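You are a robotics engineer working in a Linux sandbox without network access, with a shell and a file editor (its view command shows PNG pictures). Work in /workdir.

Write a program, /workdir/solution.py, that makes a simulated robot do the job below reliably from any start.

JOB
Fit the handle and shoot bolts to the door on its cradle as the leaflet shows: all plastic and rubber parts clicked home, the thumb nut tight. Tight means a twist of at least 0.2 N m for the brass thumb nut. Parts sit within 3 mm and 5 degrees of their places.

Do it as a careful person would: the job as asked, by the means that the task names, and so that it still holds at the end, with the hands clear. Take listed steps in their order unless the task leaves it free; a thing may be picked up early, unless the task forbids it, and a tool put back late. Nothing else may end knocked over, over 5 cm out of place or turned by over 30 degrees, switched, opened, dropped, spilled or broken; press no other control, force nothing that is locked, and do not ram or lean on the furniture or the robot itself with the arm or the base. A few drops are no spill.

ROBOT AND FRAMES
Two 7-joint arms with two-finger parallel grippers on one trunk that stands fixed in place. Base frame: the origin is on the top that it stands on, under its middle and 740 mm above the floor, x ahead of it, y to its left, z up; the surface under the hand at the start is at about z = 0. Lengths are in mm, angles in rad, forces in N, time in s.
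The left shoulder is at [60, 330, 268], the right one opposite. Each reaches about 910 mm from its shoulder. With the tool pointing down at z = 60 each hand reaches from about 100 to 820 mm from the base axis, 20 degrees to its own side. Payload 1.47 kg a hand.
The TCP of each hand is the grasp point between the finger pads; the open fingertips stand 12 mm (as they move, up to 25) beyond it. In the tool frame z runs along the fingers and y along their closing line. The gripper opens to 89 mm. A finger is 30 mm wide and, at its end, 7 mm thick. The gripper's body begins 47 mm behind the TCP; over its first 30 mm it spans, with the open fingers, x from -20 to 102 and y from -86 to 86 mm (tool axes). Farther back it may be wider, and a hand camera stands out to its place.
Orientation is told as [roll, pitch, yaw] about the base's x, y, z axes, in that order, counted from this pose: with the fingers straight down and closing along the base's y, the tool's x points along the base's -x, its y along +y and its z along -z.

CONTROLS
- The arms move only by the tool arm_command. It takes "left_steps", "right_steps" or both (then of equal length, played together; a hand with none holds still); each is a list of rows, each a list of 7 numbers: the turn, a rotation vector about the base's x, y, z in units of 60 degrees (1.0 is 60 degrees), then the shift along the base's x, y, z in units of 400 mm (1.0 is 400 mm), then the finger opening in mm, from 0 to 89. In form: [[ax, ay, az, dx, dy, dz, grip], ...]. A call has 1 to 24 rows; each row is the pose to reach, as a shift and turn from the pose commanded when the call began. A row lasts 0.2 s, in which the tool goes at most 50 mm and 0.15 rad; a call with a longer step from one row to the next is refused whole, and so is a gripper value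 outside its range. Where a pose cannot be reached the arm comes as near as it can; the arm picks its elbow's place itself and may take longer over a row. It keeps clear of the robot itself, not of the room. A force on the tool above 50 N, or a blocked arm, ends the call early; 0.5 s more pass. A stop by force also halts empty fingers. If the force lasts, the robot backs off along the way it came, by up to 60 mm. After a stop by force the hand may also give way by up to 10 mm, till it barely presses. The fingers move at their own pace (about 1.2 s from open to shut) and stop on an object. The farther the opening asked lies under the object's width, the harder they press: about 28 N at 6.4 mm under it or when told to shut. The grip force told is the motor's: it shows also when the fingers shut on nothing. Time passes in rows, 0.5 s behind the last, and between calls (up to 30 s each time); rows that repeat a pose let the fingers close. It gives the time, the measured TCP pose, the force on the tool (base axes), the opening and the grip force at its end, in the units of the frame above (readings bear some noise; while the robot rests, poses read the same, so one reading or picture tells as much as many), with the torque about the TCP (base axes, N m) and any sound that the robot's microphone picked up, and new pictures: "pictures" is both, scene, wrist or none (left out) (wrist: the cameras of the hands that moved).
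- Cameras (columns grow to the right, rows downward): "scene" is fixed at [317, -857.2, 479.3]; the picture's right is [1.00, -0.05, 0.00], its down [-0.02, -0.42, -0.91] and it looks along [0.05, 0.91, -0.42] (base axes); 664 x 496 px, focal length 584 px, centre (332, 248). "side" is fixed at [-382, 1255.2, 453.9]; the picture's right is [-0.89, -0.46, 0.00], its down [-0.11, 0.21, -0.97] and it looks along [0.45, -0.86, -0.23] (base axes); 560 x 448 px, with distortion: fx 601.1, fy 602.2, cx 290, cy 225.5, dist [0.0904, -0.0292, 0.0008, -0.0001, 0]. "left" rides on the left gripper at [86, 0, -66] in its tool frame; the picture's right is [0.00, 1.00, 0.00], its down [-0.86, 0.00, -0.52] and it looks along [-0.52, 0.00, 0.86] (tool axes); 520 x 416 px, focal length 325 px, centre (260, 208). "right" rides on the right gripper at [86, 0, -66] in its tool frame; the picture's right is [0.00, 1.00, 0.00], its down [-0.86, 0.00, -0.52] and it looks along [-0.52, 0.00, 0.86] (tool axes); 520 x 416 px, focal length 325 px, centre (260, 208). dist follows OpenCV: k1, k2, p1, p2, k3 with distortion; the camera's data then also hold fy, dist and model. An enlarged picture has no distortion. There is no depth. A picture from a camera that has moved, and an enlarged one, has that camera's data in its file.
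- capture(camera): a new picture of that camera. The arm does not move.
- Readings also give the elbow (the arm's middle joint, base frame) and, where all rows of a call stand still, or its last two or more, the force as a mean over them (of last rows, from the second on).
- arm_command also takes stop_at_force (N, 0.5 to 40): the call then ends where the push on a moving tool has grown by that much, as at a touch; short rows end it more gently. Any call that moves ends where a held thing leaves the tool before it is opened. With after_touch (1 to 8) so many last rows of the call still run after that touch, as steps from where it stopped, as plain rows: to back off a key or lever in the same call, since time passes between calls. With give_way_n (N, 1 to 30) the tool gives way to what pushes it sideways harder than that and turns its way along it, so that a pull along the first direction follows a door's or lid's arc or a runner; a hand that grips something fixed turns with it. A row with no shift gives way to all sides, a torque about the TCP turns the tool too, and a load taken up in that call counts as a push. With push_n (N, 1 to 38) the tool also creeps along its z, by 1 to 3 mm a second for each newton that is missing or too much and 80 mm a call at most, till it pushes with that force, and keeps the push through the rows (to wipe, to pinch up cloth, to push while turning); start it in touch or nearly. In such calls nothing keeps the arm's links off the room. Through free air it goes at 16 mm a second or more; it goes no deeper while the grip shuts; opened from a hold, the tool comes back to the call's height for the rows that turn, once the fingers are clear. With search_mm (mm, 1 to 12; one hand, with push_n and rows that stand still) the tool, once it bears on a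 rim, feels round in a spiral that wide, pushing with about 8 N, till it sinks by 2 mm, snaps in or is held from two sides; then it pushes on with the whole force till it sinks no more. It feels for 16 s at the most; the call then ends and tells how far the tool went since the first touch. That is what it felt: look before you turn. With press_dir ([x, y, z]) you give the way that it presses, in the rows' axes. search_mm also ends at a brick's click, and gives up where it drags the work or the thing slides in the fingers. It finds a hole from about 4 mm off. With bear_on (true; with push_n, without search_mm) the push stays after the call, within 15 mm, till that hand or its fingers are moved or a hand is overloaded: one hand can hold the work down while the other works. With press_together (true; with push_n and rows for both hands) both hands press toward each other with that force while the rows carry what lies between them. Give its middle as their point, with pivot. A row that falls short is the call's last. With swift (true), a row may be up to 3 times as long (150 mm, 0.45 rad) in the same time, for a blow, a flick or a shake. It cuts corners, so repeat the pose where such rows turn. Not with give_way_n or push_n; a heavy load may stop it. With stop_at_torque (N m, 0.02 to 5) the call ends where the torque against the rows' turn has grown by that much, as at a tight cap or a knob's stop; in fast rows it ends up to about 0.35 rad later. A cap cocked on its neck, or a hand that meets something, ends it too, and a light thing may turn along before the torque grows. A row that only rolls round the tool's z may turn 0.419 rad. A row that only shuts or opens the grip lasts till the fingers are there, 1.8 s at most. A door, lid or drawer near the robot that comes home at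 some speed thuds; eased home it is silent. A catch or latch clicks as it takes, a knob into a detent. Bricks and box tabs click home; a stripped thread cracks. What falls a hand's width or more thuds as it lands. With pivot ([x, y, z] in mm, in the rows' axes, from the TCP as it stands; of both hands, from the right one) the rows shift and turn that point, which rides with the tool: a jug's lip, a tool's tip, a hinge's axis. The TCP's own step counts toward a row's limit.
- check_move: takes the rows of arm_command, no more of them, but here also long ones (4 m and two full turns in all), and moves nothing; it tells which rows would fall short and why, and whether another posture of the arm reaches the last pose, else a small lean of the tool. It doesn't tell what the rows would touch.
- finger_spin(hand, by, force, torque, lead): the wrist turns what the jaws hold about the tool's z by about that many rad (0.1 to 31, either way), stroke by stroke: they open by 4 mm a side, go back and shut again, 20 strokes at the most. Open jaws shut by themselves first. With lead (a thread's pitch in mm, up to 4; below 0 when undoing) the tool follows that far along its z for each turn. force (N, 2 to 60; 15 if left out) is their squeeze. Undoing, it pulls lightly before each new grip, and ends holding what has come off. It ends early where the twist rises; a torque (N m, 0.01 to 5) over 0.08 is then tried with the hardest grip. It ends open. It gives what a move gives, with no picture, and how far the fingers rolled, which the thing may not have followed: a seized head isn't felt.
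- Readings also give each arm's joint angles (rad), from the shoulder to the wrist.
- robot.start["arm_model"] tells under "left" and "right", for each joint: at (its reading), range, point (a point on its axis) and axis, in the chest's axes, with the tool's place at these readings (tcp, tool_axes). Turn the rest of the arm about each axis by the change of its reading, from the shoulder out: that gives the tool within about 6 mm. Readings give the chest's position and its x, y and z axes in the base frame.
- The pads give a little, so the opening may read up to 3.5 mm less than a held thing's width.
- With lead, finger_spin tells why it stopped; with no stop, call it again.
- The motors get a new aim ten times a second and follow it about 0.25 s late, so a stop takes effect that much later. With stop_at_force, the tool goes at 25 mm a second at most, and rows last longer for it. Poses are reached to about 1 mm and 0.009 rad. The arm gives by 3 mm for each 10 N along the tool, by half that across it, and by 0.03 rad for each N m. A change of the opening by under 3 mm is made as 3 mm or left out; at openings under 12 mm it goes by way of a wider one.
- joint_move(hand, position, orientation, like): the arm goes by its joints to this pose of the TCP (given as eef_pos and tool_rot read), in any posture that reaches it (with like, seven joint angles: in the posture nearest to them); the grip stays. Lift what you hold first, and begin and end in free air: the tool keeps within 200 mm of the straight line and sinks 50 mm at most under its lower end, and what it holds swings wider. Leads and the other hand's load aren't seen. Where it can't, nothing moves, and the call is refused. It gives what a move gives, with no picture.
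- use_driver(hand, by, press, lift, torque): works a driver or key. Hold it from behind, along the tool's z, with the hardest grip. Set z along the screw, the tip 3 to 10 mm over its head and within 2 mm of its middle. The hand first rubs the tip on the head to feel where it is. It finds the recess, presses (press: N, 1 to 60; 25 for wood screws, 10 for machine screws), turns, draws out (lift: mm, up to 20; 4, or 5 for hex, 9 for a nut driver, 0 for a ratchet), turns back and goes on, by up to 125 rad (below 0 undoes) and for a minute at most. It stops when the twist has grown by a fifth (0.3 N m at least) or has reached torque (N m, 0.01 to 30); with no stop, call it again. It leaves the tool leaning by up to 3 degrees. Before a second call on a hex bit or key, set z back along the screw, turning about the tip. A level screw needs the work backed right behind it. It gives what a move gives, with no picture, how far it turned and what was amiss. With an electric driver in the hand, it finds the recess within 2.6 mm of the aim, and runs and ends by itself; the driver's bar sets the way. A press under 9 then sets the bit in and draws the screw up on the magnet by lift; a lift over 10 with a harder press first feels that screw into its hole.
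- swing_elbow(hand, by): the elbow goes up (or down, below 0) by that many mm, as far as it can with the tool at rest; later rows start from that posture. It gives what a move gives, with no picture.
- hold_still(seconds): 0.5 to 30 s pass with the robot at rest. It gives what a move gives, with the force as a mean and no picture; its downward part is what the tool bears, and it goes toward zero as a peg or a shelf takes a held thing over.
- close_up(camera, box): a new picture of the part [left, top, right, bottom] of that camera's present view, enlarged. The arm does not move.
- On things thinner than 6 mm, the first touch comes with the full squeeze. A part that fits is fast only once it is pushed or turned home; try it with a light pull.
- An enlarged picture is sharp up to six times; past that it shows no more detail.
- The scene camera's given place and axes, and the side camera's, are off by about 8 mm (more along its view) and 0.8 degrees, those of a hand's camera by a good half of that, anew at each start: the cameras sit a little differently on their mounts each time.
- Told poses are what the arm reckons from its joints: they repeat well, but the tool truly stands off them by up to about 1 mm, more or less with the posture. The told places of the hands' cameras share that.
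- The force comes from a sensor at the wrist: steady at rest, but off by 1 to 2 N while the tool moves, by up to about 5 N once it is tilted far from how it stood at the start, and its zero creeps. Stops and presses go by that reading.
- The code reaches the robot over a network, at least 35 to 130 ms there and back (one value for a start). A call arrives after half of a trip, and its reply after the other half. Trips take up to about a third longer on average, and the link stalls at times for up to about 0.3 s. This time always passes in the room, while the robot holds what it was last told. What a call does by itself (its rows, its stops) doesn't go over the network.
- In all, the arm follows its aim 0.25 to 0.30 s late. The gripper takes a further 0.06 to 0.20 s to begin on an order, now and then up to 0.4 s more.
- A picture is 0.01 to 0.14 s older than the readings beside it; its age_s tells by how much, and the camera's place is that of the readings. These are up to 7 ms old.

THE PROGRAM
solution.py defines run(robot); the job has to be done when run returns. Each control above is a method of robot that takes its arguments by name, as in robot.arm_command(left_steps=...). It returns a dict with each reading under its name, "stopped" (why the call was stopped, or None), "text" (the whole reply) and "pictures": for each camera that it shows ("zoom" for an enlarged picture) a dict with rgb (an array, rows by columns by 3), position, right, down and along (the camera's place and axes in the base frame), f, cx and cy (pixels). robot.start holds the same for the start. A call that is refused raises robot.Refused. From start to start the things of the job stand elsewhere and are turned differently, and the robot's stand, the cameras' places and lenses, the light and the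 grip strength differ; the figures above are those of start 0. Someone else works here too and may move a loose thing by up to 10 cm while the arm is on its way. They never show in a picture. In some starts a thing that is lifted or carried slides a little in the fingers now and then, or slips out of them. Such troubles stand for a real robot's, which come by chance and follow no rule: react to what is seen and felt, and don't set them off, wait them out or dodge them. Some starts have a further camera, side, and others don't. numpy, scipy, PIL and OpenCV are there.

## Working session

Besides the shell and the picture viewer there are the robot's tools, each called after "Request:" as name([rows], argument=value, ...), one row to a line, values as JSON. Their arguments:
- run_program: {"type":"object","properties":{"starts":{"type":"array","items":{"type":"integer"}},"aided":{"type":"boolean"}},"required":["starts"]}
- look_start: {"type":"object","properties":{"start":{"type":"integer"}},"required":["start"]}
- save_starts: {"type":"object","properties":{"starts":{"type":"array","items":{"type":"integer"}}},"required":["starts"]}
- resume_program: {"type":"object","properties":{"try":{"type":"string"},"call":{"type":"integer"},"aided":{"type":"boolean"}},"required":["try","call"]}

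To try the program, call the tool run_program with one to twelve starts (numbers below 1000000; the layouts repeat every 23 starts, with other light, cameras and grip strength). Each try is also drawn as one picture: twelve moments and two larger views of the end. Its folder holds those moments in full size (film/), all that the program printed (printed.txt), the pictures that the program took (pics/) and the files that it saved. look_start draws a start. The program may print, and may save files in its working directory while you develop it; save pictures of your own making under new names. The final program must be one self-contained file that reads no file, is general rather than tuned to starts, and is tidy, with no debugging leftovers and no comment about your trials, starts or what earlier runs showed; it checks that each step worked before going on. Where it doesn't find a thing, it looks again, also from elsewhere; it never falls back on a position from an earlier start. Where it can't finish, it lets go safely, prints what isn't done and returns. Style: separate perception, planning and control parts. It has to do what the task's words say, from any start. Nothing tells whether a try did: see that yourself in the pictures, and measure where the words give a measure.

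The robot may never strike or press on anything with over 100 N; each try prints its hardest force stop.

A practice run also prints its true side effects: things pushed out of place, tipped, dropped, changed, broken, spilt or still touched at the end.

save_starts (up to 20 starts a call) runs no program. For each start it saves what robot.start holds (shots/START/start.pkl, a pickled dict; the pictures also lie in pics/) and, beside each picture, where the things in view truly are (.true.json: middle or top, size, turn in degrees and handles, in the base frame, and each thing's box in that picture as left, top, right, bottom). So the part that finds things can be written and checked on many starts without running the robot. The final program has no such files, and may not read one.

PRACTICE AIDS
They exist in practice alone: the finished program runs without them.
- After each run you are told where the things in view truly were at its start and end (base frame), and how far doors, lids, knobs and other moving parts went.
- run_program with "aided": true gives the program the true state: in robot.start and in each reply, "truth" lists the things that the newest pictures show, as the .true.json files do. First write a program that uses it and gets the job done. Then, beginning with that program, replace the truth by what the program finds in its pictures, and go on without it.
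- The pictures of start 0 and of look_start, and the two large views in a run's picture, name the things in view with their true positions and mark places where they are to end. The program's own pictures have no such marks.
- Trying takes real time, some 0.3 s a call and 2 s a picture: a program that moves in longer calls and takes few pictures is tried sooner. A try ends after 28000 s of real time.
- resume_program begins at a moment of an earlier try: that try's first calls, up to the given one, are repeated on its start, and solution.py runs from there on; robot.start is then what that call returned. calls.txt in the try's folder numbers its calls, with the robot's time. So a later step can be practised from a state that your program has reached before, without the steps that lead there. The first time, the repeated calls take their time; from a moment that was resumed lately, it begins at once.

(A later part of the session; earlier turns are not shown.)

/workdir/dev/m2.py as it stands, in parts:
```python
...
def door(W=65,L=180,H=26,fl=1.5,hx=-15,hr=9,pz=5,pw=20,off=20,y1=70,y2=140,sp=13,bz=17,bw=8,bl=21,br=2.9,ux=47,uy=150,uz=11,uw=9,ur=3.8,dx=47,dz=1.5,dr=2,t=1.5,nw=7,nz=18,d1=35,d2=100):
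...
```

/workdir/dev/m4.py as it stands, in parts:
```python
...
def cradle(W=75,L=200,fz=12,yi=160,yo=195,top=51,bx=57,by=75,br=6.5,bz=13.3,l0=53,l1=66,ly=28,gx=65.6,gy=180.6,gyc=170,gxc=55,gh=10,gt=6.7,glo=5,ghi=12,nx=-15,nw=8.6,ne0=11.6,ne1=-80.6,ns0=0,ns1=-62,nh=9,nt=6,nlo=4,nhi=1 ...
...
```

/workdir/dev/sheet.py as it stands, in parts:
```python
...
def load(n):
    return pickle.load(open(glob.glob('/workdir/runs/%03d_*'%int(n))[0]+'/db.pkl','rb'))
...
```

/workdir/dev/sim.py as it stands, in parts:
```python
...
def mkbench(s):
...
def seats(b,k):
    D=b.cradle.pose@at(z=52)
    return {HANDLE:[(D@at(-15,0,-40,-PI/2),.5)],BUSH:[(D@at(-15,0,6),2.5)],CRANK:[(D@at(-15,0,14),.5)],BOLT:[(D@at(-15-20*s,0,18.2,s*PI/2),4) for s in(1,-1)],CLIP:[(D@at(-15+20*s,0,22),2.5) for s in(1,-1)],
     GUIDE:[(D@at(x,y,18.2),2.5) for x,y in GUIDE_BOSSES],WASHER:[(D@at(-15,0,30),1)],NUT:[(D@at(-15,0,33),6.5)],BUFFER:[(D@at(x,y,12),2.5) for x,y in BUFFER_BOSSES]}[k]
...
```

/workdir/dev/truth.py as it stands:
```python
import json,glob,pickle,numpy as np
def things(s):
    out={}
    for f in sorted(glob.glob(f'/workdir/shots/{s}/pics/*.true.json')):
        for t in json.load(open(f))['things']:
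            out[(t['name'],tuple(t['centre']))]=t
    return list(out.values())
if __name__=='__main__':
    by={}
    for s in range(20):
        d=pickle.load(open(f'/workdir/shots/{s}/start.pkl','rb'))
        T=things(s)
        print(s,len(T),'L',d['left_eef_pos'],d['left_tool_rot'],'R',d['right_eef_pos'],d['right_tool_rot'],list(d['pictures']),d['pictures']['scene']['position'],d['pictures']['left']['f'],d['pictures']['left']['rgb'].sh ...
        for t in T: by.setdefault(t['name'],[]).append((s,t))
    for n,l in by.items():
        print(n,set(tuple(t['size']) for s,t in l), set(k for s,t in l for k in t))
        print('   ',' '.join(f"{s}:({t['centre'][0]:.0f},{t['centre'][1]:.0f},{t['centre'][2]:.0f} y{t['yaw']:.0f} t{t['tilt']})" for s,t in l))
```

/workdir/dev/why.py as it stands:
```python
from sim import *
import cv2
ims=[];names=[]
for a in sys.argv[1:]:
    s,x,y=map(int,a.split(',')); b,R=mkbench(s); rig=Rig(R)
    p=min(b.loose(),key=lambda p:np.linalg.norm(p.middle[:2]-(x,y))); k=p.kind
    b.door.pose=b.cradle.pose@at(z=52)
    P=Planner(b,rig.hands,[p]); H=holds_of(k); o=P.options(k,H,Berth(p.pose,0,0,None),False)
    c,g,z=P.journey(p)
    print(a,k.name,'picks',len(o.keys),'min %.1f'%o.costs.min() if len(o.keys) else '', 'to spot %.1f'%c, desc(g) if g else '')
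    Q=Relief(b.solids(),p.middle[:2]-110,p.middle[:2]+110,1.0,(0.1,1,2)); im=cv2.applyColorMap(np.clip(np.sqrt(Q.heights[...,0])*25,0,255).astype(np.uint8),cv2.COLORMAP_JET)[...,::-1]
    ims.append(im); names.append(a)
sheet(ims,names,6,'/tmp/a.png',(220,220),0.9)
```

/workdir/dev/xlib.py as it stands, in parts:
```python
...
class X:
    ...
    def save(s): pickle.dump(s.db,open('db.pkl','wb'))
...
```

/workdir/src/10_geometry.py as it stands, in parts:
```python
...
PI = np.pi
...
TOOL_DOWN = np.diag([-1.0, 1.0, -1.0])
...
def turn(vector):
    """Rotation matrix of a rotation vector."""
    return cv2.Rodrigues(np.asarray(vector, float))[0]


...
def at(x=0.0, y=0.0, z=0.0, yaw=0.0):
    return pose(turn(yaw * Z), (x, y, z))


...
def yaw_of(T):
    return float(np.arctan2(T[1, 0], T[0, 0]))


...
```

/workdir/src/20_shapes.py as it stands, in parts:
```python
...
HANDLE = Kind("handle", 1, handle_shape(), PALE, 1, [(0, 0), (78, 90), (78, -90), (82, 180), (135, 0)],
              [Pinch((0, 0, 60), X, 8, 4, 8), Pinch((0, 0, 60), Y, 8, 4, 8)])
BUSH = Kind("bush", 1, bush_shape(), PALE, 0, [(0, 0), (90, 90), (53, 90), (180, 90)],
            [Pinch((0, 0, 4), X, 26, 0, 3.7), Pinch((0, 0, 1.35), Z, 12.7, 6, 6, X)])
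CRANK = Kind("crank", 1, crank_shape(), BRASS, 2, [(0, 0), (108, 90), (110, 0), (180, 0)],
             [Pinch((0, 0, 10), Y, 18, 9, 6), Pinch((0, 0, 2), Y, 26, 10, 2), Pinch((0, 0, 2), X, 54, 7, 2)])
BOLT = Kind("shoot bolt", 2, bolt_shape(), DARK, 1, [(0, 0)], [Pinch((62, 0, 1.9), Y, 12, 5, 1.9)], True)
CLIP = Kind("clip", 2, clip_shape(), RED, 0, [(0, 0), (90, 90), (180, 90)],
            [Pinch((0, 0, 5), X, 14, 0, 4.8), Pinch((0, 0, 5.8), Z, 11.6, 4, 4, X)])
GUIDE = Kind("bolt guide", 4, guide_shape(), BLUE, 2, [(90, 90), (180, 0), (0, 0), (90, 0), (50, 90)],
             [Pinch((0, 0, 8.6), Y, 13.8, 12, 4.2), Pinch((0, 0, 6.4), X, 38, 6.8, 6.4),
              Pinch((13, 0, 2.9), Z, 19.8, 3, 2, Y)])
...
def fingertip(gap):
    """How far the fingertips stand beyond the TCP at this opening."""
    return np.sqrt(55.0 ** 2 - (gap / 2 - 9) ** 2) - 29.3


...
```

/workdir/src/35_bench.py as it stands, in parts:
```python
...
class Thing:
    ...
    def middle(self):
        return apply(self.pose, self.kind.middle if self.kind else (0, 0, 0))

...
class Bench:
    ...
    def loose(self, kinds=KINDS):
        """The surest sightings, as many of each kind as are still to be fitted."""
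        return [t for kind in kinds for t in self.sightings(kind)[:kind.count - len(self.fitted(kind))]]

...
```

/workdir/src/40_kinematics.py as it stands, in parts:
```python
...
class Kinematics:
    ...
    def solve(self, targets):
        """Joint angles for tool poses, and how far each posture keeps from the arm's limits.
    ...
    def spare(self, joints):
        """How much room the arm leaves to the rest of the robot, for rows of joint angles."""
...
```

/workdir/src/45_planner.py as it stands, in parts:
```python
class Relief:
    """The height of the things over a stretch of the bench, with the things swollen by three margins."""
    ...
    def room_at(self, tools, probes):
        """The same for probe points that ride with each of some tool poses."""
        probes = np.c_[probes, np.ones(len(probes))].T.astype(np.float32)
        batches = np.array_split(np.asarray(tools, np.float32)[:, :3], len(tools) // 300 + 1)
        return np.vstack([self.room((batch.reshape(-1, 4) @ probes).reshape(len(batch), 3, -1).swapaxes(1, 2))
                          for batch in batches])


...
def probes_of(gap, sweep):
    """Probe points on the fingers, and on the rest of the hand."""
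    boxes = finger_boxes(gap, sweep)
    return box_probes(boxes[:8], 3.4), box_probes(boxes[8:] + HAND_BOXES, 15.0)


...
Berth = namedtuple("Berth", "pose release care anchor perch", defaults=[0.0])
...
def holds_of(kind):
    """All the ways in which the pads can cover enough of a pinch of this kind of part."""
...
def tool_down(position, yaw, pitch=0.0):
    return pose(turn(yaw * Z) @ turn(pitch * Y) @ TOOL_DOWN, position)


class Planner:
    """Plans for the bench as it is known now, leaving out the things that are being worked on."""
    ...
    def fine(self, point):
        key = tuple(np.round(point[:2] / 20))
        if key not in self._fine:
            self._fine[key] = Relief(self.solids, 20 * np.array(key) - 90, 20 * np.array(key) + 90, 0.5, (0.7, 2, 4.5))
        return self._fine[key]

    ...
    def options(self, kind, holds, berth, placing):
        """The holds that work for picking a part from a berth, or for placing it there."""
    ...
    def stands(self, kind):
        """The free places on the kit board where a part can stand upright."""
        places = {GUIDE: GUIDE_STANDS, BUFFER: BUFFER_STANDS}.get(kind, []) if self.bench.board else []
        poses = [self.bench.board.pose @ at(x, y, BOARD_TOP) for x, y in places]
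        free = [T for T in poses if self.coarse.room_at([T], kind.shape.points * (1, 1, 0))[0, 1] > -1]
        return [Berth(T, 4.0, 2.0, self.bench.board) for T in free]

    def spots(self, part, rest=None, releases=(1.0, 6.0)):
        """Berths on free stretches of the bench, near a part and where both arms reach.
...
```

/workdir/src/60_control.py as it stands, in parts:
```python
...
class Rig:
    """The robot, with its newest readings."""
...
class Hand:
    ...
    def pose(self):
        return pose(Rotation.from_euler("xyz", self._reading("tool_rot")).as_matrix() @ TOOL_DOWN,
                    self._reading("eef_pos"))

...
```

```bash
cd /workdir/dev && cat > /tmp/w2.py <<'E'
import sys; sys.path.insert(0,'/workdir/dev')
from sim import *
b,R=mkbench(6); rig=Rig(R)
print([(p.kind.name,p.middle.round().tolist()) for p in b.loose()])
b.door.pose=b.cradle.pose@at(z=52)
for k in(HANDLE,BUSH,CRANK,BOLT,CLIP):
    for (T,rel),p in zip(seats(b,k),b.loose([k])): p.pose=T; p.loose=False
for (T,rel),p in zip(seats(b,GUIDE),b.loose([GUIDE])):
    P=Planner(b,rig.hands,[p]); H=holds_of(GUIDE)
    o=P.options(GUIDE,H,Berth(T,rel,10,b.door),True)
    print(p.middle.round(),T[:3,3],len(o.keys),o.costs.min() if len(o.keys) else '',len(P.stands(GUIDE)))
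    for st in P.stands(GUIDE):
        a=P.options(GUIDE,H,st,True); d=P.options(GUIDE,H,st,False); print('    stand',st.pose[:3,3].round(),len(a.keys),len(d.keys),len(set(d.keys)&set(o.keys)))
    for st in P.spots(p)[::12]:
        a=P.options(GUIDE,H,st,True); d=P.options(GUIDE,H,st,False); print('    spot',st.pose[:3,3].round(),len(a.keys),len(d.keys),len(set(d.keys)&set(o.keys)))
    p.pose=T; p.loose=False
E
timeout 500 python -u /tmp/w2.py; python why.py 6,124,235 15,85,-2 2,282,262 12,121,-20 >/dev/null; python - <<'E'
from PIL import Image
import glob
print(glob.glob('/workdir/shots/15/pics/*'))
E
```

```text
[('crank', [124.0, 235.0, 8.0]), ('bolt guide', [364.0, -456.0, 7.0]), ('bolt guide', [514.0, -341.0, 7.0]), ('bolt guide', [175.0, -91.0, 10.0]), ('bolt guide', [224.0, -452.0, 7.0]), ('clip', [237.0, 50.0, 18.0]), ('clip', [582.0, -336.0, 6.0]), ('thumb nut', [279.0, -233.0, 20.0]), ('bush', [176.0, 51.0, 6.0]), ('washer', [393.0, -234.0, 23.0]), ('buffer', [491.0, -195.0, 8.0]), ('buffer', [117.0, -173.0, 8.0]), ('handle', [486.0, 272.0, 43.0]), ('shoot bolt', [315.0, 317.0, 19.0]), ('shoot bolt', [311.0, 272.0, 19.0])]
[ 364. -456.    7.] [279.5 -45.   70.2] 7446 0.0 3
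    stand [ 213. -234.   14.] 2169 1217 1107
    stand [ 213. -288.   14.] 1464 739 642
    stand [ 213. -342.   14.] 1019 491 353
    spot [ 364. -475.    7.] 2020 1592 47
    spot [448. -67.   7.] 4684 3739 96
[ 514. -341.    7.] [ 279.5 -115.    70.2] 7462 0.0 3
    stand [ 213. -234.   14.] 2169 1217 1107
    stand [ 213. -288.   14.] 1464 739 642
    stand [ 213. -342.   14.] 1019 491 353
    spot [448. -67.   7.] 4684 3739 94
    spot [ 532. -343.    7.] 2130 1737 64
[175. -91.  10.] [239.5  95.   70.2] 3340 0.0 3
    stand [ 213. -234.   14.] 2169 1217 834
    stand [ 213. -288.   14.] 1464 739 532
    stand [ 213. -342.   14.] 1019 491 229
    spot [448. -67.   7.] 4684 3739 0
    spot [448. -91.   7.] 4624 3689 0
[ 224. -452.    7.] [239.5 165.   70.2] 2619 0.0 3
    stand [ 213. -234.   14.] 2169 1217 834
    stand [ 213. -288.   14.] 1475 743 532
    stand [ 213. -342.   14.] 1019 491 229
    spot [448. -67.   7.] 4684 3739 0
    spot [ 328. -475.    7.] 2127 1673 0
['/workdir/shots/15/pics/000_scene.png', '/workdir/shots/15/pics/000_left.json', '/workdir/shots/15/pics/000_left.png', '/workdir/shots/15/pics/000_side.true.json', '/workdir/shots/15/pics/000_scene.json', '/workdir/shots/15/pics/000_scene.true.json', '/workdir/shots/15/pics/000_right.true.json', '/workdir/shots/15/pics/000_right.png', '/workdir/shots/15/pics/000_left.true.json', '/workdir/shots/15/pics/000_side.json', '/workdir/shots/15/pics/000_right.json', '/workdir/shots/15/pics/000_side.png']
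```

```bash
cd /workdir/dev && cat > /tmp/w2.py <<'E'
import sys; sys.path.insert(0,'/workdir/dev')
from sim import *
import collections
b,R=mkbench(6); rig=Rig(R)
b.door.pose=b.cradle.pose@at(z=52)
p=b.loose([GUIDE])[3]
P=Planner(b,rig.hands,[p]); H=holds_of(GUIDE); n=len(H.poses)
def tab(o): 
    c=collections.Counter((int(k//n),int(H.widths[k%n]),int(round(np.degrees(np.arctan2(-H.poses[k%n][1,2],-H.poses[k%n][2,2]))))) for k in set(o.keys) if H.widths[k%n]==38)
    return sorted(c.items())
for st in P.stands(GUIDE):
    a=P.options(GUIDE,H,st,True); print('    stand',st.pose[:3,3].round(),tab(a))
st=P.spots(p)[0]; d=P.options(GUIDE,H,st,False); print('spot',st.pose[:3,3].round(),tab(d))
for st in P.stands(GUIDE):
  for tilt in (25,35,45,55):
    for sg in(1,-1):
      for flip in (0,PI):
        T=tool_down((0,0,0),0); T=pose(turn(sg*np.radians(tilt)*X)@turn((PI/2+flip)*Z)@TOOL_DOWN); T[:3,3]=st.pose[:3,3]+12*Z-20*T[:3,2]
        r=[]
        for h in rig.hands:
            q,room=h.kinematics.solve(T); r.append('%.2f/%.0f'%(room[0],h.kinematics.spare(q)[0]))
        f,bd=probes_of(38.,5)
        print(st.pose[1,3].round(),tilt,'wrist y %.0f'%(T[1,3]-247*T[1,2]),'cam up' if T[2,0]>0 else 'cam down',r,P.coarse.room_at([T],bd).round(),P.fine(T[:3,3]).room_at([T],f).round()) if T[2,0]>0 else 0
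E
timeout 500 python -u /tmp/w2.py
```

```text
    stand [ 213. -234.   14.] [((0, 38, -18), 98), ((0, 38, -10), 124), ((0, 38, 10), 124), ((0, 38, 18), 20), ((1, 38, -55), 42), ((1, 38, -35), 34), ((1, 38, -25), 81), ((1, 38, -18), 98), ((1, 38, 18), 20)]
    stand [ 213. -288.   14.] [((0, 38, -25), 81), ((1, 38, -55), 42), ((1, 38, -45), 49), ((1, 38, -35), 60), ((1, 38, -25), 81), ((1, 38, 45), 49)]
    stand [ 213. -342.   14.] [((0, 38, -55), 42), ((1, 38, -55), 42), ((1, 38, -45), 49), ((1, 38, -35), 60), ((1, 38, 35), 60), ((1, 38, 45), 49)]
spot [ 484. -463.    7.] [((1, 38, -125), 31), ((1, 38, -115), 52), ((1, 38, -108), 66), ((1, 38, -100), 88), ((1, 38, -90), 115), ((1, 38, -80), 88), ((1, 38, -72), 66), ((1, 38, -65), 52), ((1, 38, -55), 31), ((1, 38, 25), 1), ((1, 38, 35), 22), ((1, 38, 45), 25), ((1, 38, 55), 31), ((1, 38, 65), 52), ((1, 38, 72), 66), ((1, 38, 80), 88), ((1, 38, 90), 115), ((1, 38, 100), 45)]
-234.0 25 wrist y -347 cam up ['0.12/-44', '-0.37/115'] [[37. 37. 30.]] [[2. 2. 2.]]
-234.0 25 wrist y -121 cam up ['-0.01/45', '0.32/72'] [[17. 17. 17.]] [[2. 2. 2.]]
-234.0 35 wrist y -387 cam up ['-1.00/-57', '-0.23/100'] [[31. 31. 27.]] [[0. 0. 0.]]
-234.0 35 wrist y -81 cam up ['-0.04/50', '0.20/82'] [[ 0.  0. -2.]] [[0. 0. 0.]]
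-234.0 45 wrist y -423 cam up ['-1.00/-65', '-0.03/87'] [[26. 26. 26.]] [[-1. -1. -1.]]
-234.0 45 wrist y -45 cam up ['0.11/61', '0.12/94'] [[-18. -18. -19.]] [[-1. -1. -1.]]
-234.0 55 wrist y -453 cam up ['-1.00/-70', '0.09/76'] [[19. 19. 19.]] [[-2. -2. -2.]]
-234.0 55 wrist y -15 cam up ['0.22/75', '0.07/109'] [[-37. -37. -37.]] [[-2. -2. -2.]]
-288.0 25 wrist y -401 cam up ['-1.00/-58', '-0.24/84'] [[37. 37. 37.]] [[2. 2. 2.]]
-288.0 25 wrist y -175 cam up ['0.05/27', '0.12/63'] [[37. 37. 35.]] [[2. 2. 2.]]
-288.0 35 wrist y -441 cam up ['-1.00/-66', '-0.04/74'] [[31. 31. 31.]] [[0. 0. 0.]]
-288.0 35 wrist y -135 cam up ['-0.06/20', '0.27/65'] [[31. 30. 19.]] [[0. 0. 0.]]
-288.0 45 wrist y -477 cam up ['-1.00/-73', '0.18/67'] [[26. 26. 26.]] [[-1. -1. -1.]]
-288.0 45 wrist y -99 cam up ['0.04/26', '0.15/70'] [[  2.  -1. -11.]] [[-1. -1. -1.]]
-288.0 55 wrist y -507 cam up ['-1.00/-78', '0.07/63'] [[19. 19. 19.]] [[-2. -2. -2.]]
-288.0 55 wrist y -69 cam up ['0.28/49', '0.07/79'] [[-21. -30. -37.]] [[-2. -2. -2.]]
-342.0 25 wrist y -455 cam up ['-1.00/-66', '-0.02/65'] [[37. 37. 37.]] [[2. 2. 2.]]
-342.0 25 wrist y -229 cam up ['0.14/4', '-0.13/72'] [[37. 37. 37.]] [[2. 2. 2.]]
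-342.0 35 wrist y -495 cam up ['-1.00/-73', '0.21/63'] [[31. 31. 31.]] [[0. 0. 0.]]
-342.0 35 wrist y -189 cam up ['-0.04/-4', '0.09/66'] [[31. 31. 31.]] [[0. 0. 0.]]
-342.0 45 wrist y -531 cam up ['-1.00/-79', '0.17/64'] [[36. 26. 26.]] [[-1. -1. -1.]]
-342.0 45 wrist y -153 cam up ['-0.02/-17', '0.19/63'] [[26. 26. 26.]] [[-1. -1. -1.]]
-342.0 55 wrist y -561 cam up ['-1.00/-84', '0.07/69'] [[32. 19. 19.]] [[-2. -2. -2.]]
-342.0 55 wrist y -123 cam up ['0.18/17', '0.07/64'] [[19. 14. 14.]] [[-2. -2. -2.]]
```

```bash
cd /workdir && python - <<'E'
from PIL import Image
import json
a=Image.open('shots/15/pics/000_scene.png'); b=Image.open('shots/15/pics/000_side.png')
for f,im,o in (('scene',a,'/tmp/b1.png'),('side',b,'/tmp/b2.png')):
    for t in json.load(open(f'shots/15/pics/000_{f}.true.json'))['things']:
        if abs(t['centre'][0]-85)<2:
            print(f,t); l,u,r,d=t['box']; c=((l+r)/2,(u+d)/2); im.crop((int(c[0]-70),int(c[1]-80),int(c[0]+70),int(c[1]+40))).resize((700,600),Image.LANCZOS).save(o)
import os
s=Image.new('RGB',(1400,600))
for k,o in enumerate(('/tmp/b1.png','/tmp/b2.png')):
    if os.path.exists(o): s.paste(Image.open(o),(700*k,0))
s.save('/tmp/a.png')
E
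```

```text
scene {'name': 'bolt guide', 'centre': [85.0, -2.0, 7.0], 'size': [14.0, 38.0, 20.0], 'yaw': -153.0, 'tilt': 90, 'foot_top_z': [0.0, 14.0]}Traceback (most recent call last):
  File "<stdin>", line 7, in <module>
KeyError: 'box'
```

View /tmp/a.png

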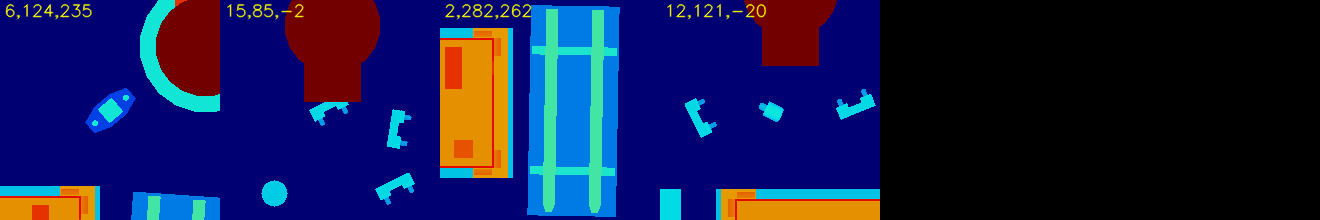

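```bash
cd /workdir/dev && cat > /tmp/w2.py <<'E'
import sys; sys.path.insert(0,'/workdir/dev')
from sim import *
b,R=mkbench(6); rig=Rig(R)
b.door.pose=b.cradle.pose@at(z=52)
for k in(HANDLE,BUSH,CRANK,BOLT,CLIP):
    for (T,rel),p in zip(seats(b,k),b.loose([k])): p.pose=T; p.loose=False
p=b.loose([GUIDE])[3]; T,rel=seats(b,GUIDE)[3]
P=Planner(b,rig.hands,[p]); H=holds_of(GUIDE)
g=Berth(T,rel,10,b.door); o=P.options(GUIDE,H,g,True)
pk=P.options(GUIDE,H,Berth(p.pose,0,0,None),False)
print('spots',[s.pose[:3,3].round().tolist() for s in P.spots(p)[::12]])
for st in P.stands(GUIDE):
    a=P.options(GUIDE,H,st,True); d=P.options(GUIDE,H,st,False)
    print('stand',len(set(a.keys)&set(pk.keys)),len(set(d.keys)&set(o.keys)),[len(set(a.keys)&set(P.options(GUIDE,H,sp,False).keys)) for sp in P.spots(p)])
print([len(set(pk.keys)&set(P.options(GUIDE,H,sp,True).keys)) for sp in P.spots(p)])
E
timeout 500 python -u /tmp/w2.py; cd /workdir; python - <<'E'
from PIL import Image
import json,numpy as np
s=Image.new('RGB',(1400,600))
for k,f in enumerate(('scene','side')):
    im=Image.open(f'shots/15/pics/000_{f}.png'); c=json.load(open(f'shots/15/pics/000_{f}.json'))
    d=np.array([85,-2,7.])-c['position']; u=c['cx']+c['f']*d@c['right']/(d@c['along']); v=c['cy']+c['f']*d@c['down']/(d@c['along'])
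    s.paste(im.crop((int(u-70),int(v-80),int(u+70),int(v+40))).resize((700,600),Image.LANCZOS),(700*k,0))
s.save('/tmp/a.png')
E
```

```text
spots [[484.0, -463.0, 7.0], [448.0, -67.0, 7.0]]
stand 0 834 [0, 0, 0, 0, 0, 0, 0, 0, 0, 0, 0, 0, 0, 0, 0, 0, 0, 0, 0, 0, 0, 0, 0, 0]
stand 0 532 [0, 0, 0, 0, 0, 0, 0, 0, 0, 0, 0, 0, 0, 0, 0, 0, 0, 0, 0, 0, 0, 0, 0, 0]
stand 0 229 [0, 0, 0, 0, 0, 0, 0, 0, 0, 0, 0, 0, 0, 0, 0, 0, 0, 0, 0, 0, 0, 0, 0, 0]
[377, 649, 727, 702, 405, 705, 413, 663, 727, 702, 407, 719, 683, 535, 373, 721, 486, 269, 691, 539, 377, 721, 503, 269]
```

View /tmp/a.png

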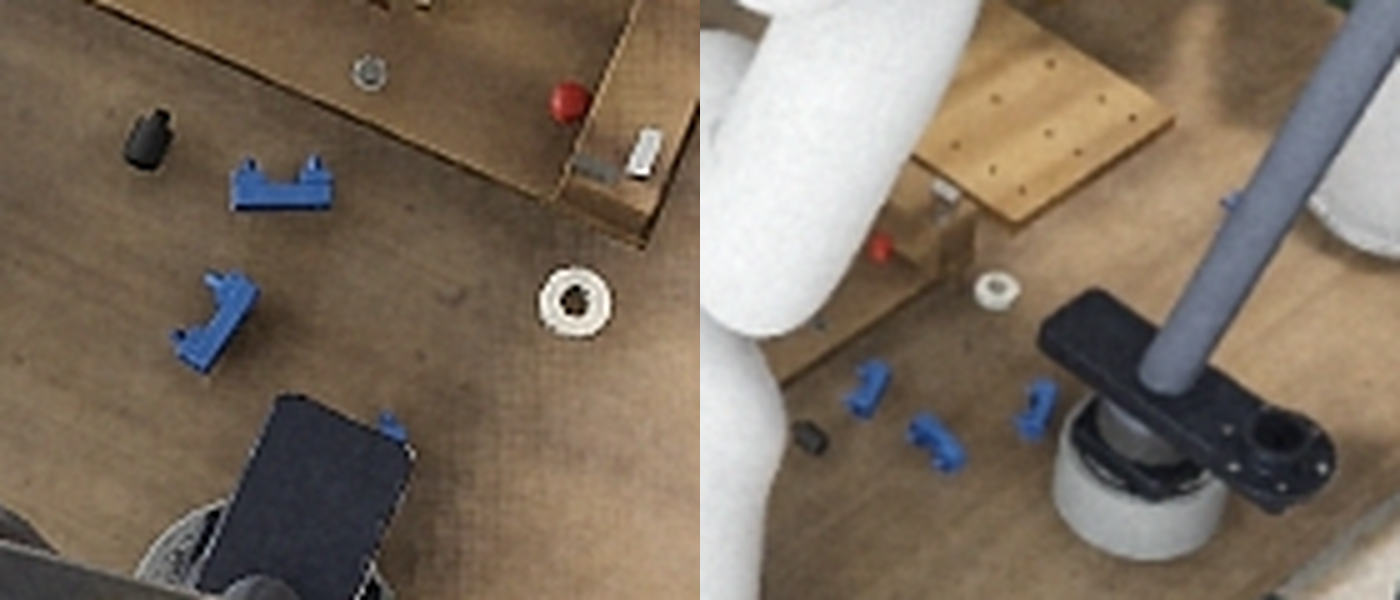

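```bash
cd /workdir && python dev/v.py 25 0 0 2000 0 | cut -c1-250 | tail -75
```

```text
  < placement Grip(l [279.3 60.0 102.0 y90.4 t179.6] w12/21 room6.2 hold[63.7, 0.1, 1.6]) 0.0s
  < journey (0.64 Grip(l [281.7 63.4 97.5 y90.8 t177.4] w12/28 room1.6 hold[62.0, 0.0, 4.9]) Grip(l [279.4 61.5 98.7 y90.6 t180.0] w12/21 room2.9 hold[62.0, 0.0, 4.9] -> [278.8 123.5 78.0 y-89.4 t180.0])) 0.1s
  < placement Grip(l [279.4 62.3 100.1 y90.4 t178.6] w12/21 room4.3 hold[61.8, 0.0, 3.5]) 0.0s
  < journey (1.58 Grip(l [282.7 61.6 97.9 y90.5 t177.1] w12/28 room1.6 hold[62.0, 0.0, 3.9]) Grip(l [279.4 61.5 99.7 y90.6 t180.0] w12/21 room3.9 hold[62.0, 0.0, 3.9] -> [278.8 123.5 78.0 y-89.4 t180.0])) 0.1s
  < journey (1.70 Grip(l [282.2 63.1 97.6 y90.4 t177.3] w12/28 room1.4 hold[62.0, -0.0, 3.9]) Grip(l [279.4 61.5 99.7 y90.6 t180.0] w12/21 room3.9 hold[62.0, 0.0, 3.9] -> [278.8 123.5 78.0 y-89.4 t180.0])) 0.1s
  < journey (2.62 Grip(l [276.5 7.6 99.0 y-89.4 t166.7] w12/19 room1.6 hold[70.0, -0.0, -1.1]) Grip(l [279.5 53.5 98.7 y90.6 t180.0] w12/21 room2.9 hold[70.0, -0.0, -1.1] -> [278.8 123.5 74.2 y-89.4 t0.0])) 0.1s
  < placement Grip(l [279.7 54.8 102.6 y90.5 t178.9] w12/21 room6.7 hold[69.2, 0.2, 2.9]) 0.0s
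  < journey (1.09 Grip(l [280.4 -7.4 98.6 y-89.7 t176.0] w12/28 room1.7 hold[62.0, 0.0, -1.1]) Grip(l [279.4 61.5 98.7 y90.6 t180.0] w12/21 room2.9 hold[62.0, -0.0, -1.1] -> [278.8 123.5 74.2 y-89.4 t0.0])) 0.1s
  < placement Grip(l [279.9 63.7 101.3 y90.6 t178.7] w12/21 room5.6 hold[60.4, 0.5, 1.5]) 0.0s
  < journey (1.57 Grip(l [282.2 63.0 97.9 y90.4 t177.3] w12/28 room1.7 hold[62.0, -0.0, 3.9]) Grip(l [279.4 61.5 99.7 y90.6 t180.0] w12/21 room3.9 hold[62.0, 0.0, 3.9] -> [278.8 123.5 78.0 y-89.4 t180.0])) 0.1s
584 done: put a shoot bolt on its pin
  < journey (3.78 Grip(r [289.2 -351.7 29.0 y-60.0 t170.1] w14/30 room1.5 hold[-0.0, -10.4, 3.8]) Grip(r [233.0 124.7 105.5 y-15.0 t170.0] w14/23 room4.0 hold[0.0, -10.4, 3.8] -> [238.8 123.1 76.5 y-105.0 t0.0])) 0.6s
#403 t633.7 arm_c {'push_n': 37, 'give_way_n': 2} l 238.6,122.0,108.8 0.005,-0.005,-1.576 F-2.5,3.1,36.1 g0.0/22  {'heard': 'snap'}
636 done: click a clip home
  < journey (2.59 Grip(l [298.7 -116.6 41.6 y-75.0 t179.8] w14/30 room1.9 hold[0.0, 10.0, 2.0]) Grip(l [288.4 120.9 104.1 y-15.0 t180.0] w14/19 room4.5 hold[0.0, 10.0, 2.0] -> [278.8 123.5 76.5 y-105.0 t0.0])) 0.6s
  < placement Grip(l [290.3 121.7 105.3 y-15.0 t179.3] w14/23 room5.5 hold[-1.1, 12.0, 3.2]) 0.0s
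#430 t688.5 arm_c {'push_n': 8, 'search_mm': 3} l 290.0,122.4,102.5 0.002,0.018,2.885 F0.4,-0.5,2.2 g13.6/27 STOP 4 (left hand): sank {'the left tool went since the first touch': [-4.8, 1.4, -5.9]}
#438 t699.9 arm_c {'push_n': 37, 'give_way_n': 2} l 280.8,123.1,108.8 0.007,-0.002,-2.352 F-2.4,2.1,36.0 g0.0/22  {'heard': 'snap'}
702 done: click a clip home
  < journey (11.94 Grip(r [378.7 -286.8 29.7 y-100.2 t135.5] w38/54 room2.2 hold[0.0, -4.9, 2.9]) Grip(r [280.6 31.2 93.1 y90.0 t135.0] w38/47 room3.1 hold[-0.0, -4.9, 2.9] -> [280.5 53.6 72.7 y0.0 t0.0])) 1.0s
#466 t743.2 arm_c {'push_n': 37, 'give_way_n': 2} r 281.1,56.7,108.0 0.014,-0.003,-0.52 F-2.0,-2.7,36.2 g0.0/22  {'heard': 'snap'}
746 done: click a guide home
  < journey (15.36 Grip(r [219.7 -318.9 29.3 y23.4 t161.7] w38/54 room1.6 hold[0.0, -1.3, 15.2]) Grip(r [448.0 -8.7 30.2 y90.0 t162.0] w38/47 room2.7 hold[-0.0, -1.3, 15.2] -> [448.0 -1.1 8.0 y-0.0 t90.0])) 3.3s
  < journey (9.42 Grip(r [448.4 -20.9 29.6 y90.1 t125.3] w38/54 room3.7 hold[-0.0, 8.2, 0.7]) Grip(r [280.6 -38.8 93.6 y-90.0 t145.0] w38/47 room3.2 hold[0.0, 8.2, 0.7] -> [280.6 -16.4 72.7 y-180.0 t0.0])) 0.8s
#494 joint_move REFUSED it found no way there; nothing moved
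#514 t838.5 arm_c {'push_n': 37, 'give_way_n': 2} r 279.5,-15.1,108.1 -0.009,0.007,-2.356 F-1.0,-3.6,36.8 g0.0/22  {'heard': 'snap'}
841 done: click a guide home
  < journey (27.62 Grip(l [79.6 -99.9 28.2 y-98.0 t169.9] w38/54 room1.4 hold[-0.0, 3.2, 1.8]) Grip(l [448.0 -0.8 29.2 y90.0 t170.0] w38/47 room2.5 hold[0.0, 3.2, 1.8] -> [448.0 -6.9 8.0 y-0.0 t90.0])) 2.6s
  < placement Grip(l [448.2 2.2 32.5 y89.8 t174.2] w38/47 room6.5 hold[0.3, 0.1, 6.6]) 0.0s
  < journey (17.10 Grip(l [447.7 22.4 25.3 y-88.5 t115.5] w38/54 room1.5 hold[-0.0, 7.7, 3.9]) Grip(l [273.9 -141.1 44.4 y-90.4 t155.0] w38/47 room2.4 hold[-0.0, 7.7, 3.9] -> [274.0 -123.0 18.0 y179.6 t0.0])) 2.6s
  < journey (3.94 Grip(l [273.8 -120.6 46.3 y-89.4 t179.8] w38/54 room7.4 hold[-0.0, -0.0, 7.4]) Grip(l [240.4 193.6 104.8 y-90.0 t180.0] w38/47 room2.1 hold[0.0, -0.0, 7.4] -> [240.4 193.6 72.7 y-180.0 t0.0])) 0.8s
#576 t932.7 arm_c {'push_n': 37, 'give_way_n': 2} l 240.8,193.5,107.5 -0.002,0.004,1.569 F-4.9,1.7,39.2 g0.0/22  {'heard': 'snap'}
935 done: click a guide home
  < journey (21.19 Grip(r [422.3 -322.4 26.8 y47.0 t179.9] w38/54 room2.0 hold[-0.0, -5.0, 6.4]) Grip(r [439.0 -350.2 27.8 y-150.0 t180.0] w38/47 room3.0 hold[-0.0, -5.0, 6.4] -> [433.5 -353.4 8.0 y120.0 t90.0])) 3.6s
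  < placement None 0.0s
  < placement Grip(r [413.0 -357.5 30.7 y-30.3 t143.2] w38/47 room2.6 hold[0.0, -6.1, 30.5]) 0.5s
974   < inspect False 2.7s
  < journey (21.82 Grip(r [395.3 -348.7 26.8 y-29.1 t179.6] w38/54 room1.9 hold[-0.0, -5.0, 6.4]) Grip(r [403.0 -362.2 27.8 y-150.0 t180.0] w38/47 room3.0 hold[-0.0, -5.0, 6.4] -> [397.5 -365.4 8.0 y120.0 t90.0])) 3.8s
  < placement Grip(r [394.3 -367.4 43.1 y-149.9 t171.2] w38/47 room16.6 hold[-0.1, 10.6, -7.6]) 0.0s
1006   < inspect False 2.6s
  < journey (16.74 Grip(r [391.4 -372.4 25.3 y-155.5 t115.3] w38/54 room1.4 hold[-0.0, 7.7, 3.9]) Grip(r [213.4 -212.4 44.4 y89.6 t155.0] w38/47 room2.4 hold[0.0, 7.7, 3.9] -> [213.3 -230.6 18.0 y-0.4 t0.0])) 0.8s
  < journey (4.94 Grip(r [215.5 -229.0 45.1 y176.9 t161.6] w14/30 room1.9 hold[-2.8, 0.0, 6.4]) Grip(r [245.5 263.6 103.4 y-180.0 t162.0] w14/23 room2.1 hold[-2.8, 0.0, 6.4] -> [240.4 263.6 72.7 y0.0 t0.0])) 0.8s
#669 joint_move REFUSED it found no way there; nothing moved
1081 == recover right
  < placement None 0.0s
  < placement Grip(r [443.5 68.0 42.9 y-180.0 t180.0] w16/25 room17.2 hold[-3.6, 0.0, 6.5]) 0.6s
1083 the right hand did not get there: None
1088 the right hand did not get there: None
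1098   < inspect False 3.2s
  < journey (29.98 Grip(l [298.7 231.6 82.9 y-95.2 t154.8] w38/45 room0.9 hold[0.0, -2.2, 6.3]) Grip(l [448.0 87.0 25.7 y-90.0 t115.0] w38/47 room2.0 hold[-0.0, -2.2, 6.3] -> [448.0 70.9 13.0 y180.0 t90.0])) 8.2s
  < journey (15.74 Grip(r [450.9 42.7 25.0 y100.2 t114.8] w38/54 room1.3 hold[-0.0, 7.7, 3.9]) Grip(r [209.4 -211.5 44.7 y87.8 t155.0] w38/47 room2.4 hold[-0.0, 7.7, 3.9] -> [208.7 -229.6 18.3 y-2.2 t0.0])) 0.8s
  < journey (5.28 Grip(r [213.2 -232.9 44.9 y-3.5 t161.8] w14/30 room1.6 hold[0.9, -0.0, 5.7]) Grip(r [247.4 263.6 102.8 y0.0 t162.0] w14/23 room1.4 hold[0.9, -0.0, 5.7] -> [240.4 263.6 72.7 y-180.0 t0.0])) 0.8s
#757 t1224.7 arm_c {'push_n': 8, 'search_mm': 3} r 249.3,264.6,103.2 0.009,-0.344,-3.138 F0.0,0.1,1.7 g14.0/28 STOP 4 (right hand): sank {'the right tool went since the first touch': [2.5, -1.0, -5.2]}
#771 t1248.5 arm_c {'push_n': 37, 'give_way_n': 2} l 242.3,263.7,107.5 -0.009,0.0,1.304 F-4.5,2.3,37.2 g0.0/22  {'heard': 'snap'}
1251 done: click a guide home
  < journey (3.03 Grip(l [389.4 -136.8 44.9 y-120.0 t179.9] w22/38 room4.6 hold[0.0, 0.0, -2.5]) Grip(l [260.5 123.6 106.1 y-180.0 t180.0] w22/27 room6.5 hold[0.0, 0.0, -2.5] -> [260.5 123.6 83.0 y90.0 t0.0])) 0.9s
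  < placement Grip(l [258.5 124.4 108.2 y-180.0 t179.5] w22/27 room8.7 hold[0.9, 2.2, -0.4]) 0.0s
1275 done: put the washer on
  < journey (inf None None) 9.2s
1277 == make_room thumb nut@[456.7 -233.8 12.6 y180.0 t179.9] (B[260.5 123.6 85.0 y0.0 t0.0])
  < journey (0.50 Grip(l [456.9 -235.0 28.6 y165.0 t179.0] w25/41 room2.6 hold[-0.0, -0.0, 2.0]) Grip(l [260.5 123.6 119.1 y165.0 t180.0] w25/34 room8.8 hold[0.0, 0.0, 2.0] -> [260.5 123.6 91.5 y75.0 t0.0])) 0.7s
#822 t1478.6 finge {'by': 31, 'force': 20, 'torque': 0.27, 'lead': 1} l 260.7,125.3,113.8 -0.002,-0.005,0.504 F0.5,-0.4,-0.3 g37.6/0 the twist at the wrist rose to the torque asked for {'fingers rolled': 5.376, 'strokes': 4}
1483   < try_twist 0.30 0.0s
1484 the thumb nut resists 0.30 N m, 0.5 mm above its seat
1484 done: tighten the thumb nut
  < journey (11.30 Grip(r [604.6 -253.6 28.1 y56.7 t124.9] w16/32 room1.7 hold[0.0, 5.5, 4.9]) Grip(r [250.6 -171.5 44.5 y146.9 t145.0] w16/25 room1.2 hold[-0.0, 5.5, 4.9] -> [267.5 -182.6 18.6 y56.9 t0.0])) 1.7s
  < journey (1.50 Grip(r [263.4 -181.8 42.3 y146.9 t179.9] w16/32 room1.6 hold[-0.0, 2.0, 2.5]) Grip(r [319.6 -26.3 94.7 y-180.0 t180.0] w16/21 room5.0 hold[0.0, 2.0, 2.5] -> [321.6 -26.3 66.5 y90.0 t0.0])) 1.6s
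#879 t1569.1 arm_c {'push_n': 37, 'give_way_n': 2} r 321.8,-23.6,105.8 0.01,-0.01,0.002 F-1.3,-2.6,35.3 g0.0/22  {'heard': 'snap'}
1571 done: click a buffer home
  < journey (17.05 Grip(r [121.9 11.5 30.2 y139.2 t155.1] w16/32 room1.4 hold[0.0, -1.0, 2.6]) Grip(r [448.0 11.5 31.1 y90.0 t155.0] w16/25 room2.3 hold[-0.0, -1.0, 2.6] -> [448.0 25.0 8.9 y-0.0 t90.0])) 5.7s
  < journey (9.34 Grip(r [449.4 2.0 26.3 y90.1 t115.1] w16/32 room2.2 hold[-0.0, 7.4, -0.4]) Grip(r [305.6 264.5 89.4 y-150.0 t155.0] w16/25 room3.5 hold[-0.0, 7.4, -0.4] -> [321.4 273.7 66.5 y120.0 t0.0])) 1.9s
#920 t1631.0 arm_c {'push_n': 8, 'search_mm': 3} r 307.5,264.6,87.3 0.014,-0.459,0.524 F-0.6,0.4,1.6 g15.6/28 STOP 4 (right hand): sank {'the right tool went since the first touch': [2.2, -1.4, -5.9]}
#932 t1649.5 arm_c {'push_n': 37, 'give_way_n': 2} l 322.5,273.3,105.3 0.0,0.0,2.1 F-3.3,1.8,37.4 g0.0/22  {'heard': 'snap'}
1652 done: click a buffer home
1656 All steps are done.
```

```bash
cd /workdir/dev && cat > /tmp/w2.py <<'E'
import sys; sys.path.insert(0,'/workdir/dev')
from sim import *
for s in range(20):
    b,R=mkbench(s); cy=b.cradle.pose[1,3]
    print(s,[(round(p.pose[0,3]),round(p.middle[1]-cy),round(np.degrees(yaw_of(p.pose)))) for p in b.loose([BOLT])],end=' | ')
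b,R=mkbench(2); rig=Rig(R)
b.door.pose=b.cradle.pose@at(z=52)
p=min(b.loose([BOLT]),key=lambda p:p.middle[1]); P=Planner(b,rig.hands,[p])
print()
for depth in (2,5,8):
  for tilt in (0,20,40,-20,-40):
    T=p.pose@at(62,0,1.9-depth)@pose(turn(np.radians(tilt)*Y)@TOOL_DOWN)@at(z=-fingertip(12))
    f,bd=probes_of(12.,7)
    Q=Relief(P.solids,p.middle[:2]-300,p.middle[:2]+300,1.0,(0.7,2,4.5))
    print(depth,tilt,P.coarse.room_at([T],bd).round(),Q.room_at([T],bd).round(),P.fine(T[:3,3]).room_at([T],f).round())
E
timeout 500 python -u /tmp/w2.py
```

```text
0 [(300, 310, 0), (300, 264, 0)] | 1 [(98, 306, 20), (114, 263, 20)] | 2 [(189, 283, -1), (188, 237, -1)] | 3 [(159, 349, -8), (152, 303, -8)] | 4 [(216, 347, 6), (221, 302, 6)] | 5 [(173, 309, -1), (172, 263, -1)] | 6 [(221, 292, -4), (217, 247, -4)] | 7 [(243, 321, 17), (257, 277, 17)] | 8 [(95, 298, -3), (92, 252, -3)] | 9 [(204, 294, -7), (199, 248, -7)] | 10 [(231, 347, 1), (232, 301, 1)] | 11 [(90, 303, 0), (90, 257, 0)] | 12 [(235, 339, -2), (233, 293, -2)] | 13 [(204, 351, -6), (200, 305, -6)] | 14 [(241, 309, 3), (243, 263, 3)] | 15 [(255, 290, -3), (253, 244, -3)] | 16 [(192, 303, -3), (189, 258, -3)] | 17 [(173, 302, -1), (173, 256, -1)] | 18 [(214, 307, -14), (203, 263, -14)] | 19 [(304, 322, -7), (299, 276, -7)] | 
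2 0 [[ -1. -14. -14.]] [[12. -1. -1.]] [[10. 10. 10.]]
2 20 [[ -7. -19. -19.]] [[ 7. -7. -7.]] [[5. 5. 5.]]
2 40 [[-20. -30. -30.]] [[ -4.  -4. -20.]] [[1. 1. 1.]]
2 -20 [[ -30.  -57. -215.]] [[ -7.  -7. -30.]] [[5. 5. 5.]]
2 -40 [[-175. -276. -276.]] [[-170. -170. -175.]] [[ 1.  1. -1.]]
5 0 [[ -4. -17. -17.]] [[ 9. -4. -4.]] [[7. 7. 7.]]
5 20 [[-10. -22. -22.]] [[  4. -10. -10.]] [[2. 2. 2.]]
5 40 [[-23. -33. -33.]] [[ -7.  -7. -23.]] [[-2. -2. -2.]]
5 -20 [[ -33.  -60. -218.]] [[-10. -10. -33.]] [[2. 2. 2.]]
5 -40 [[-178. -279. -279.]] [[-173. -173. -178.]] [[-2. -2. -4.]]
8 0 [[ -7. -20. -20.]] [[ 6. -7. -7.]] [[4. 4. 4.]]
8 20 [[-13. -25. -25.]] [[  1. -13. -13.]] [[-1. -1. -1.]]
8 40 [[-26. -36. -36.]] [[-10. -10. -26.]] [[-5. -5. -5.]]
8 -20 [[ -36.  -63. -221.]] [[-13. -13. -36.]] [[-1. -1. -1.]]
8 -40 [[-181. -282. -282.]] [[-176. -176. -181.]] [[-5. -5. -7.]]
```

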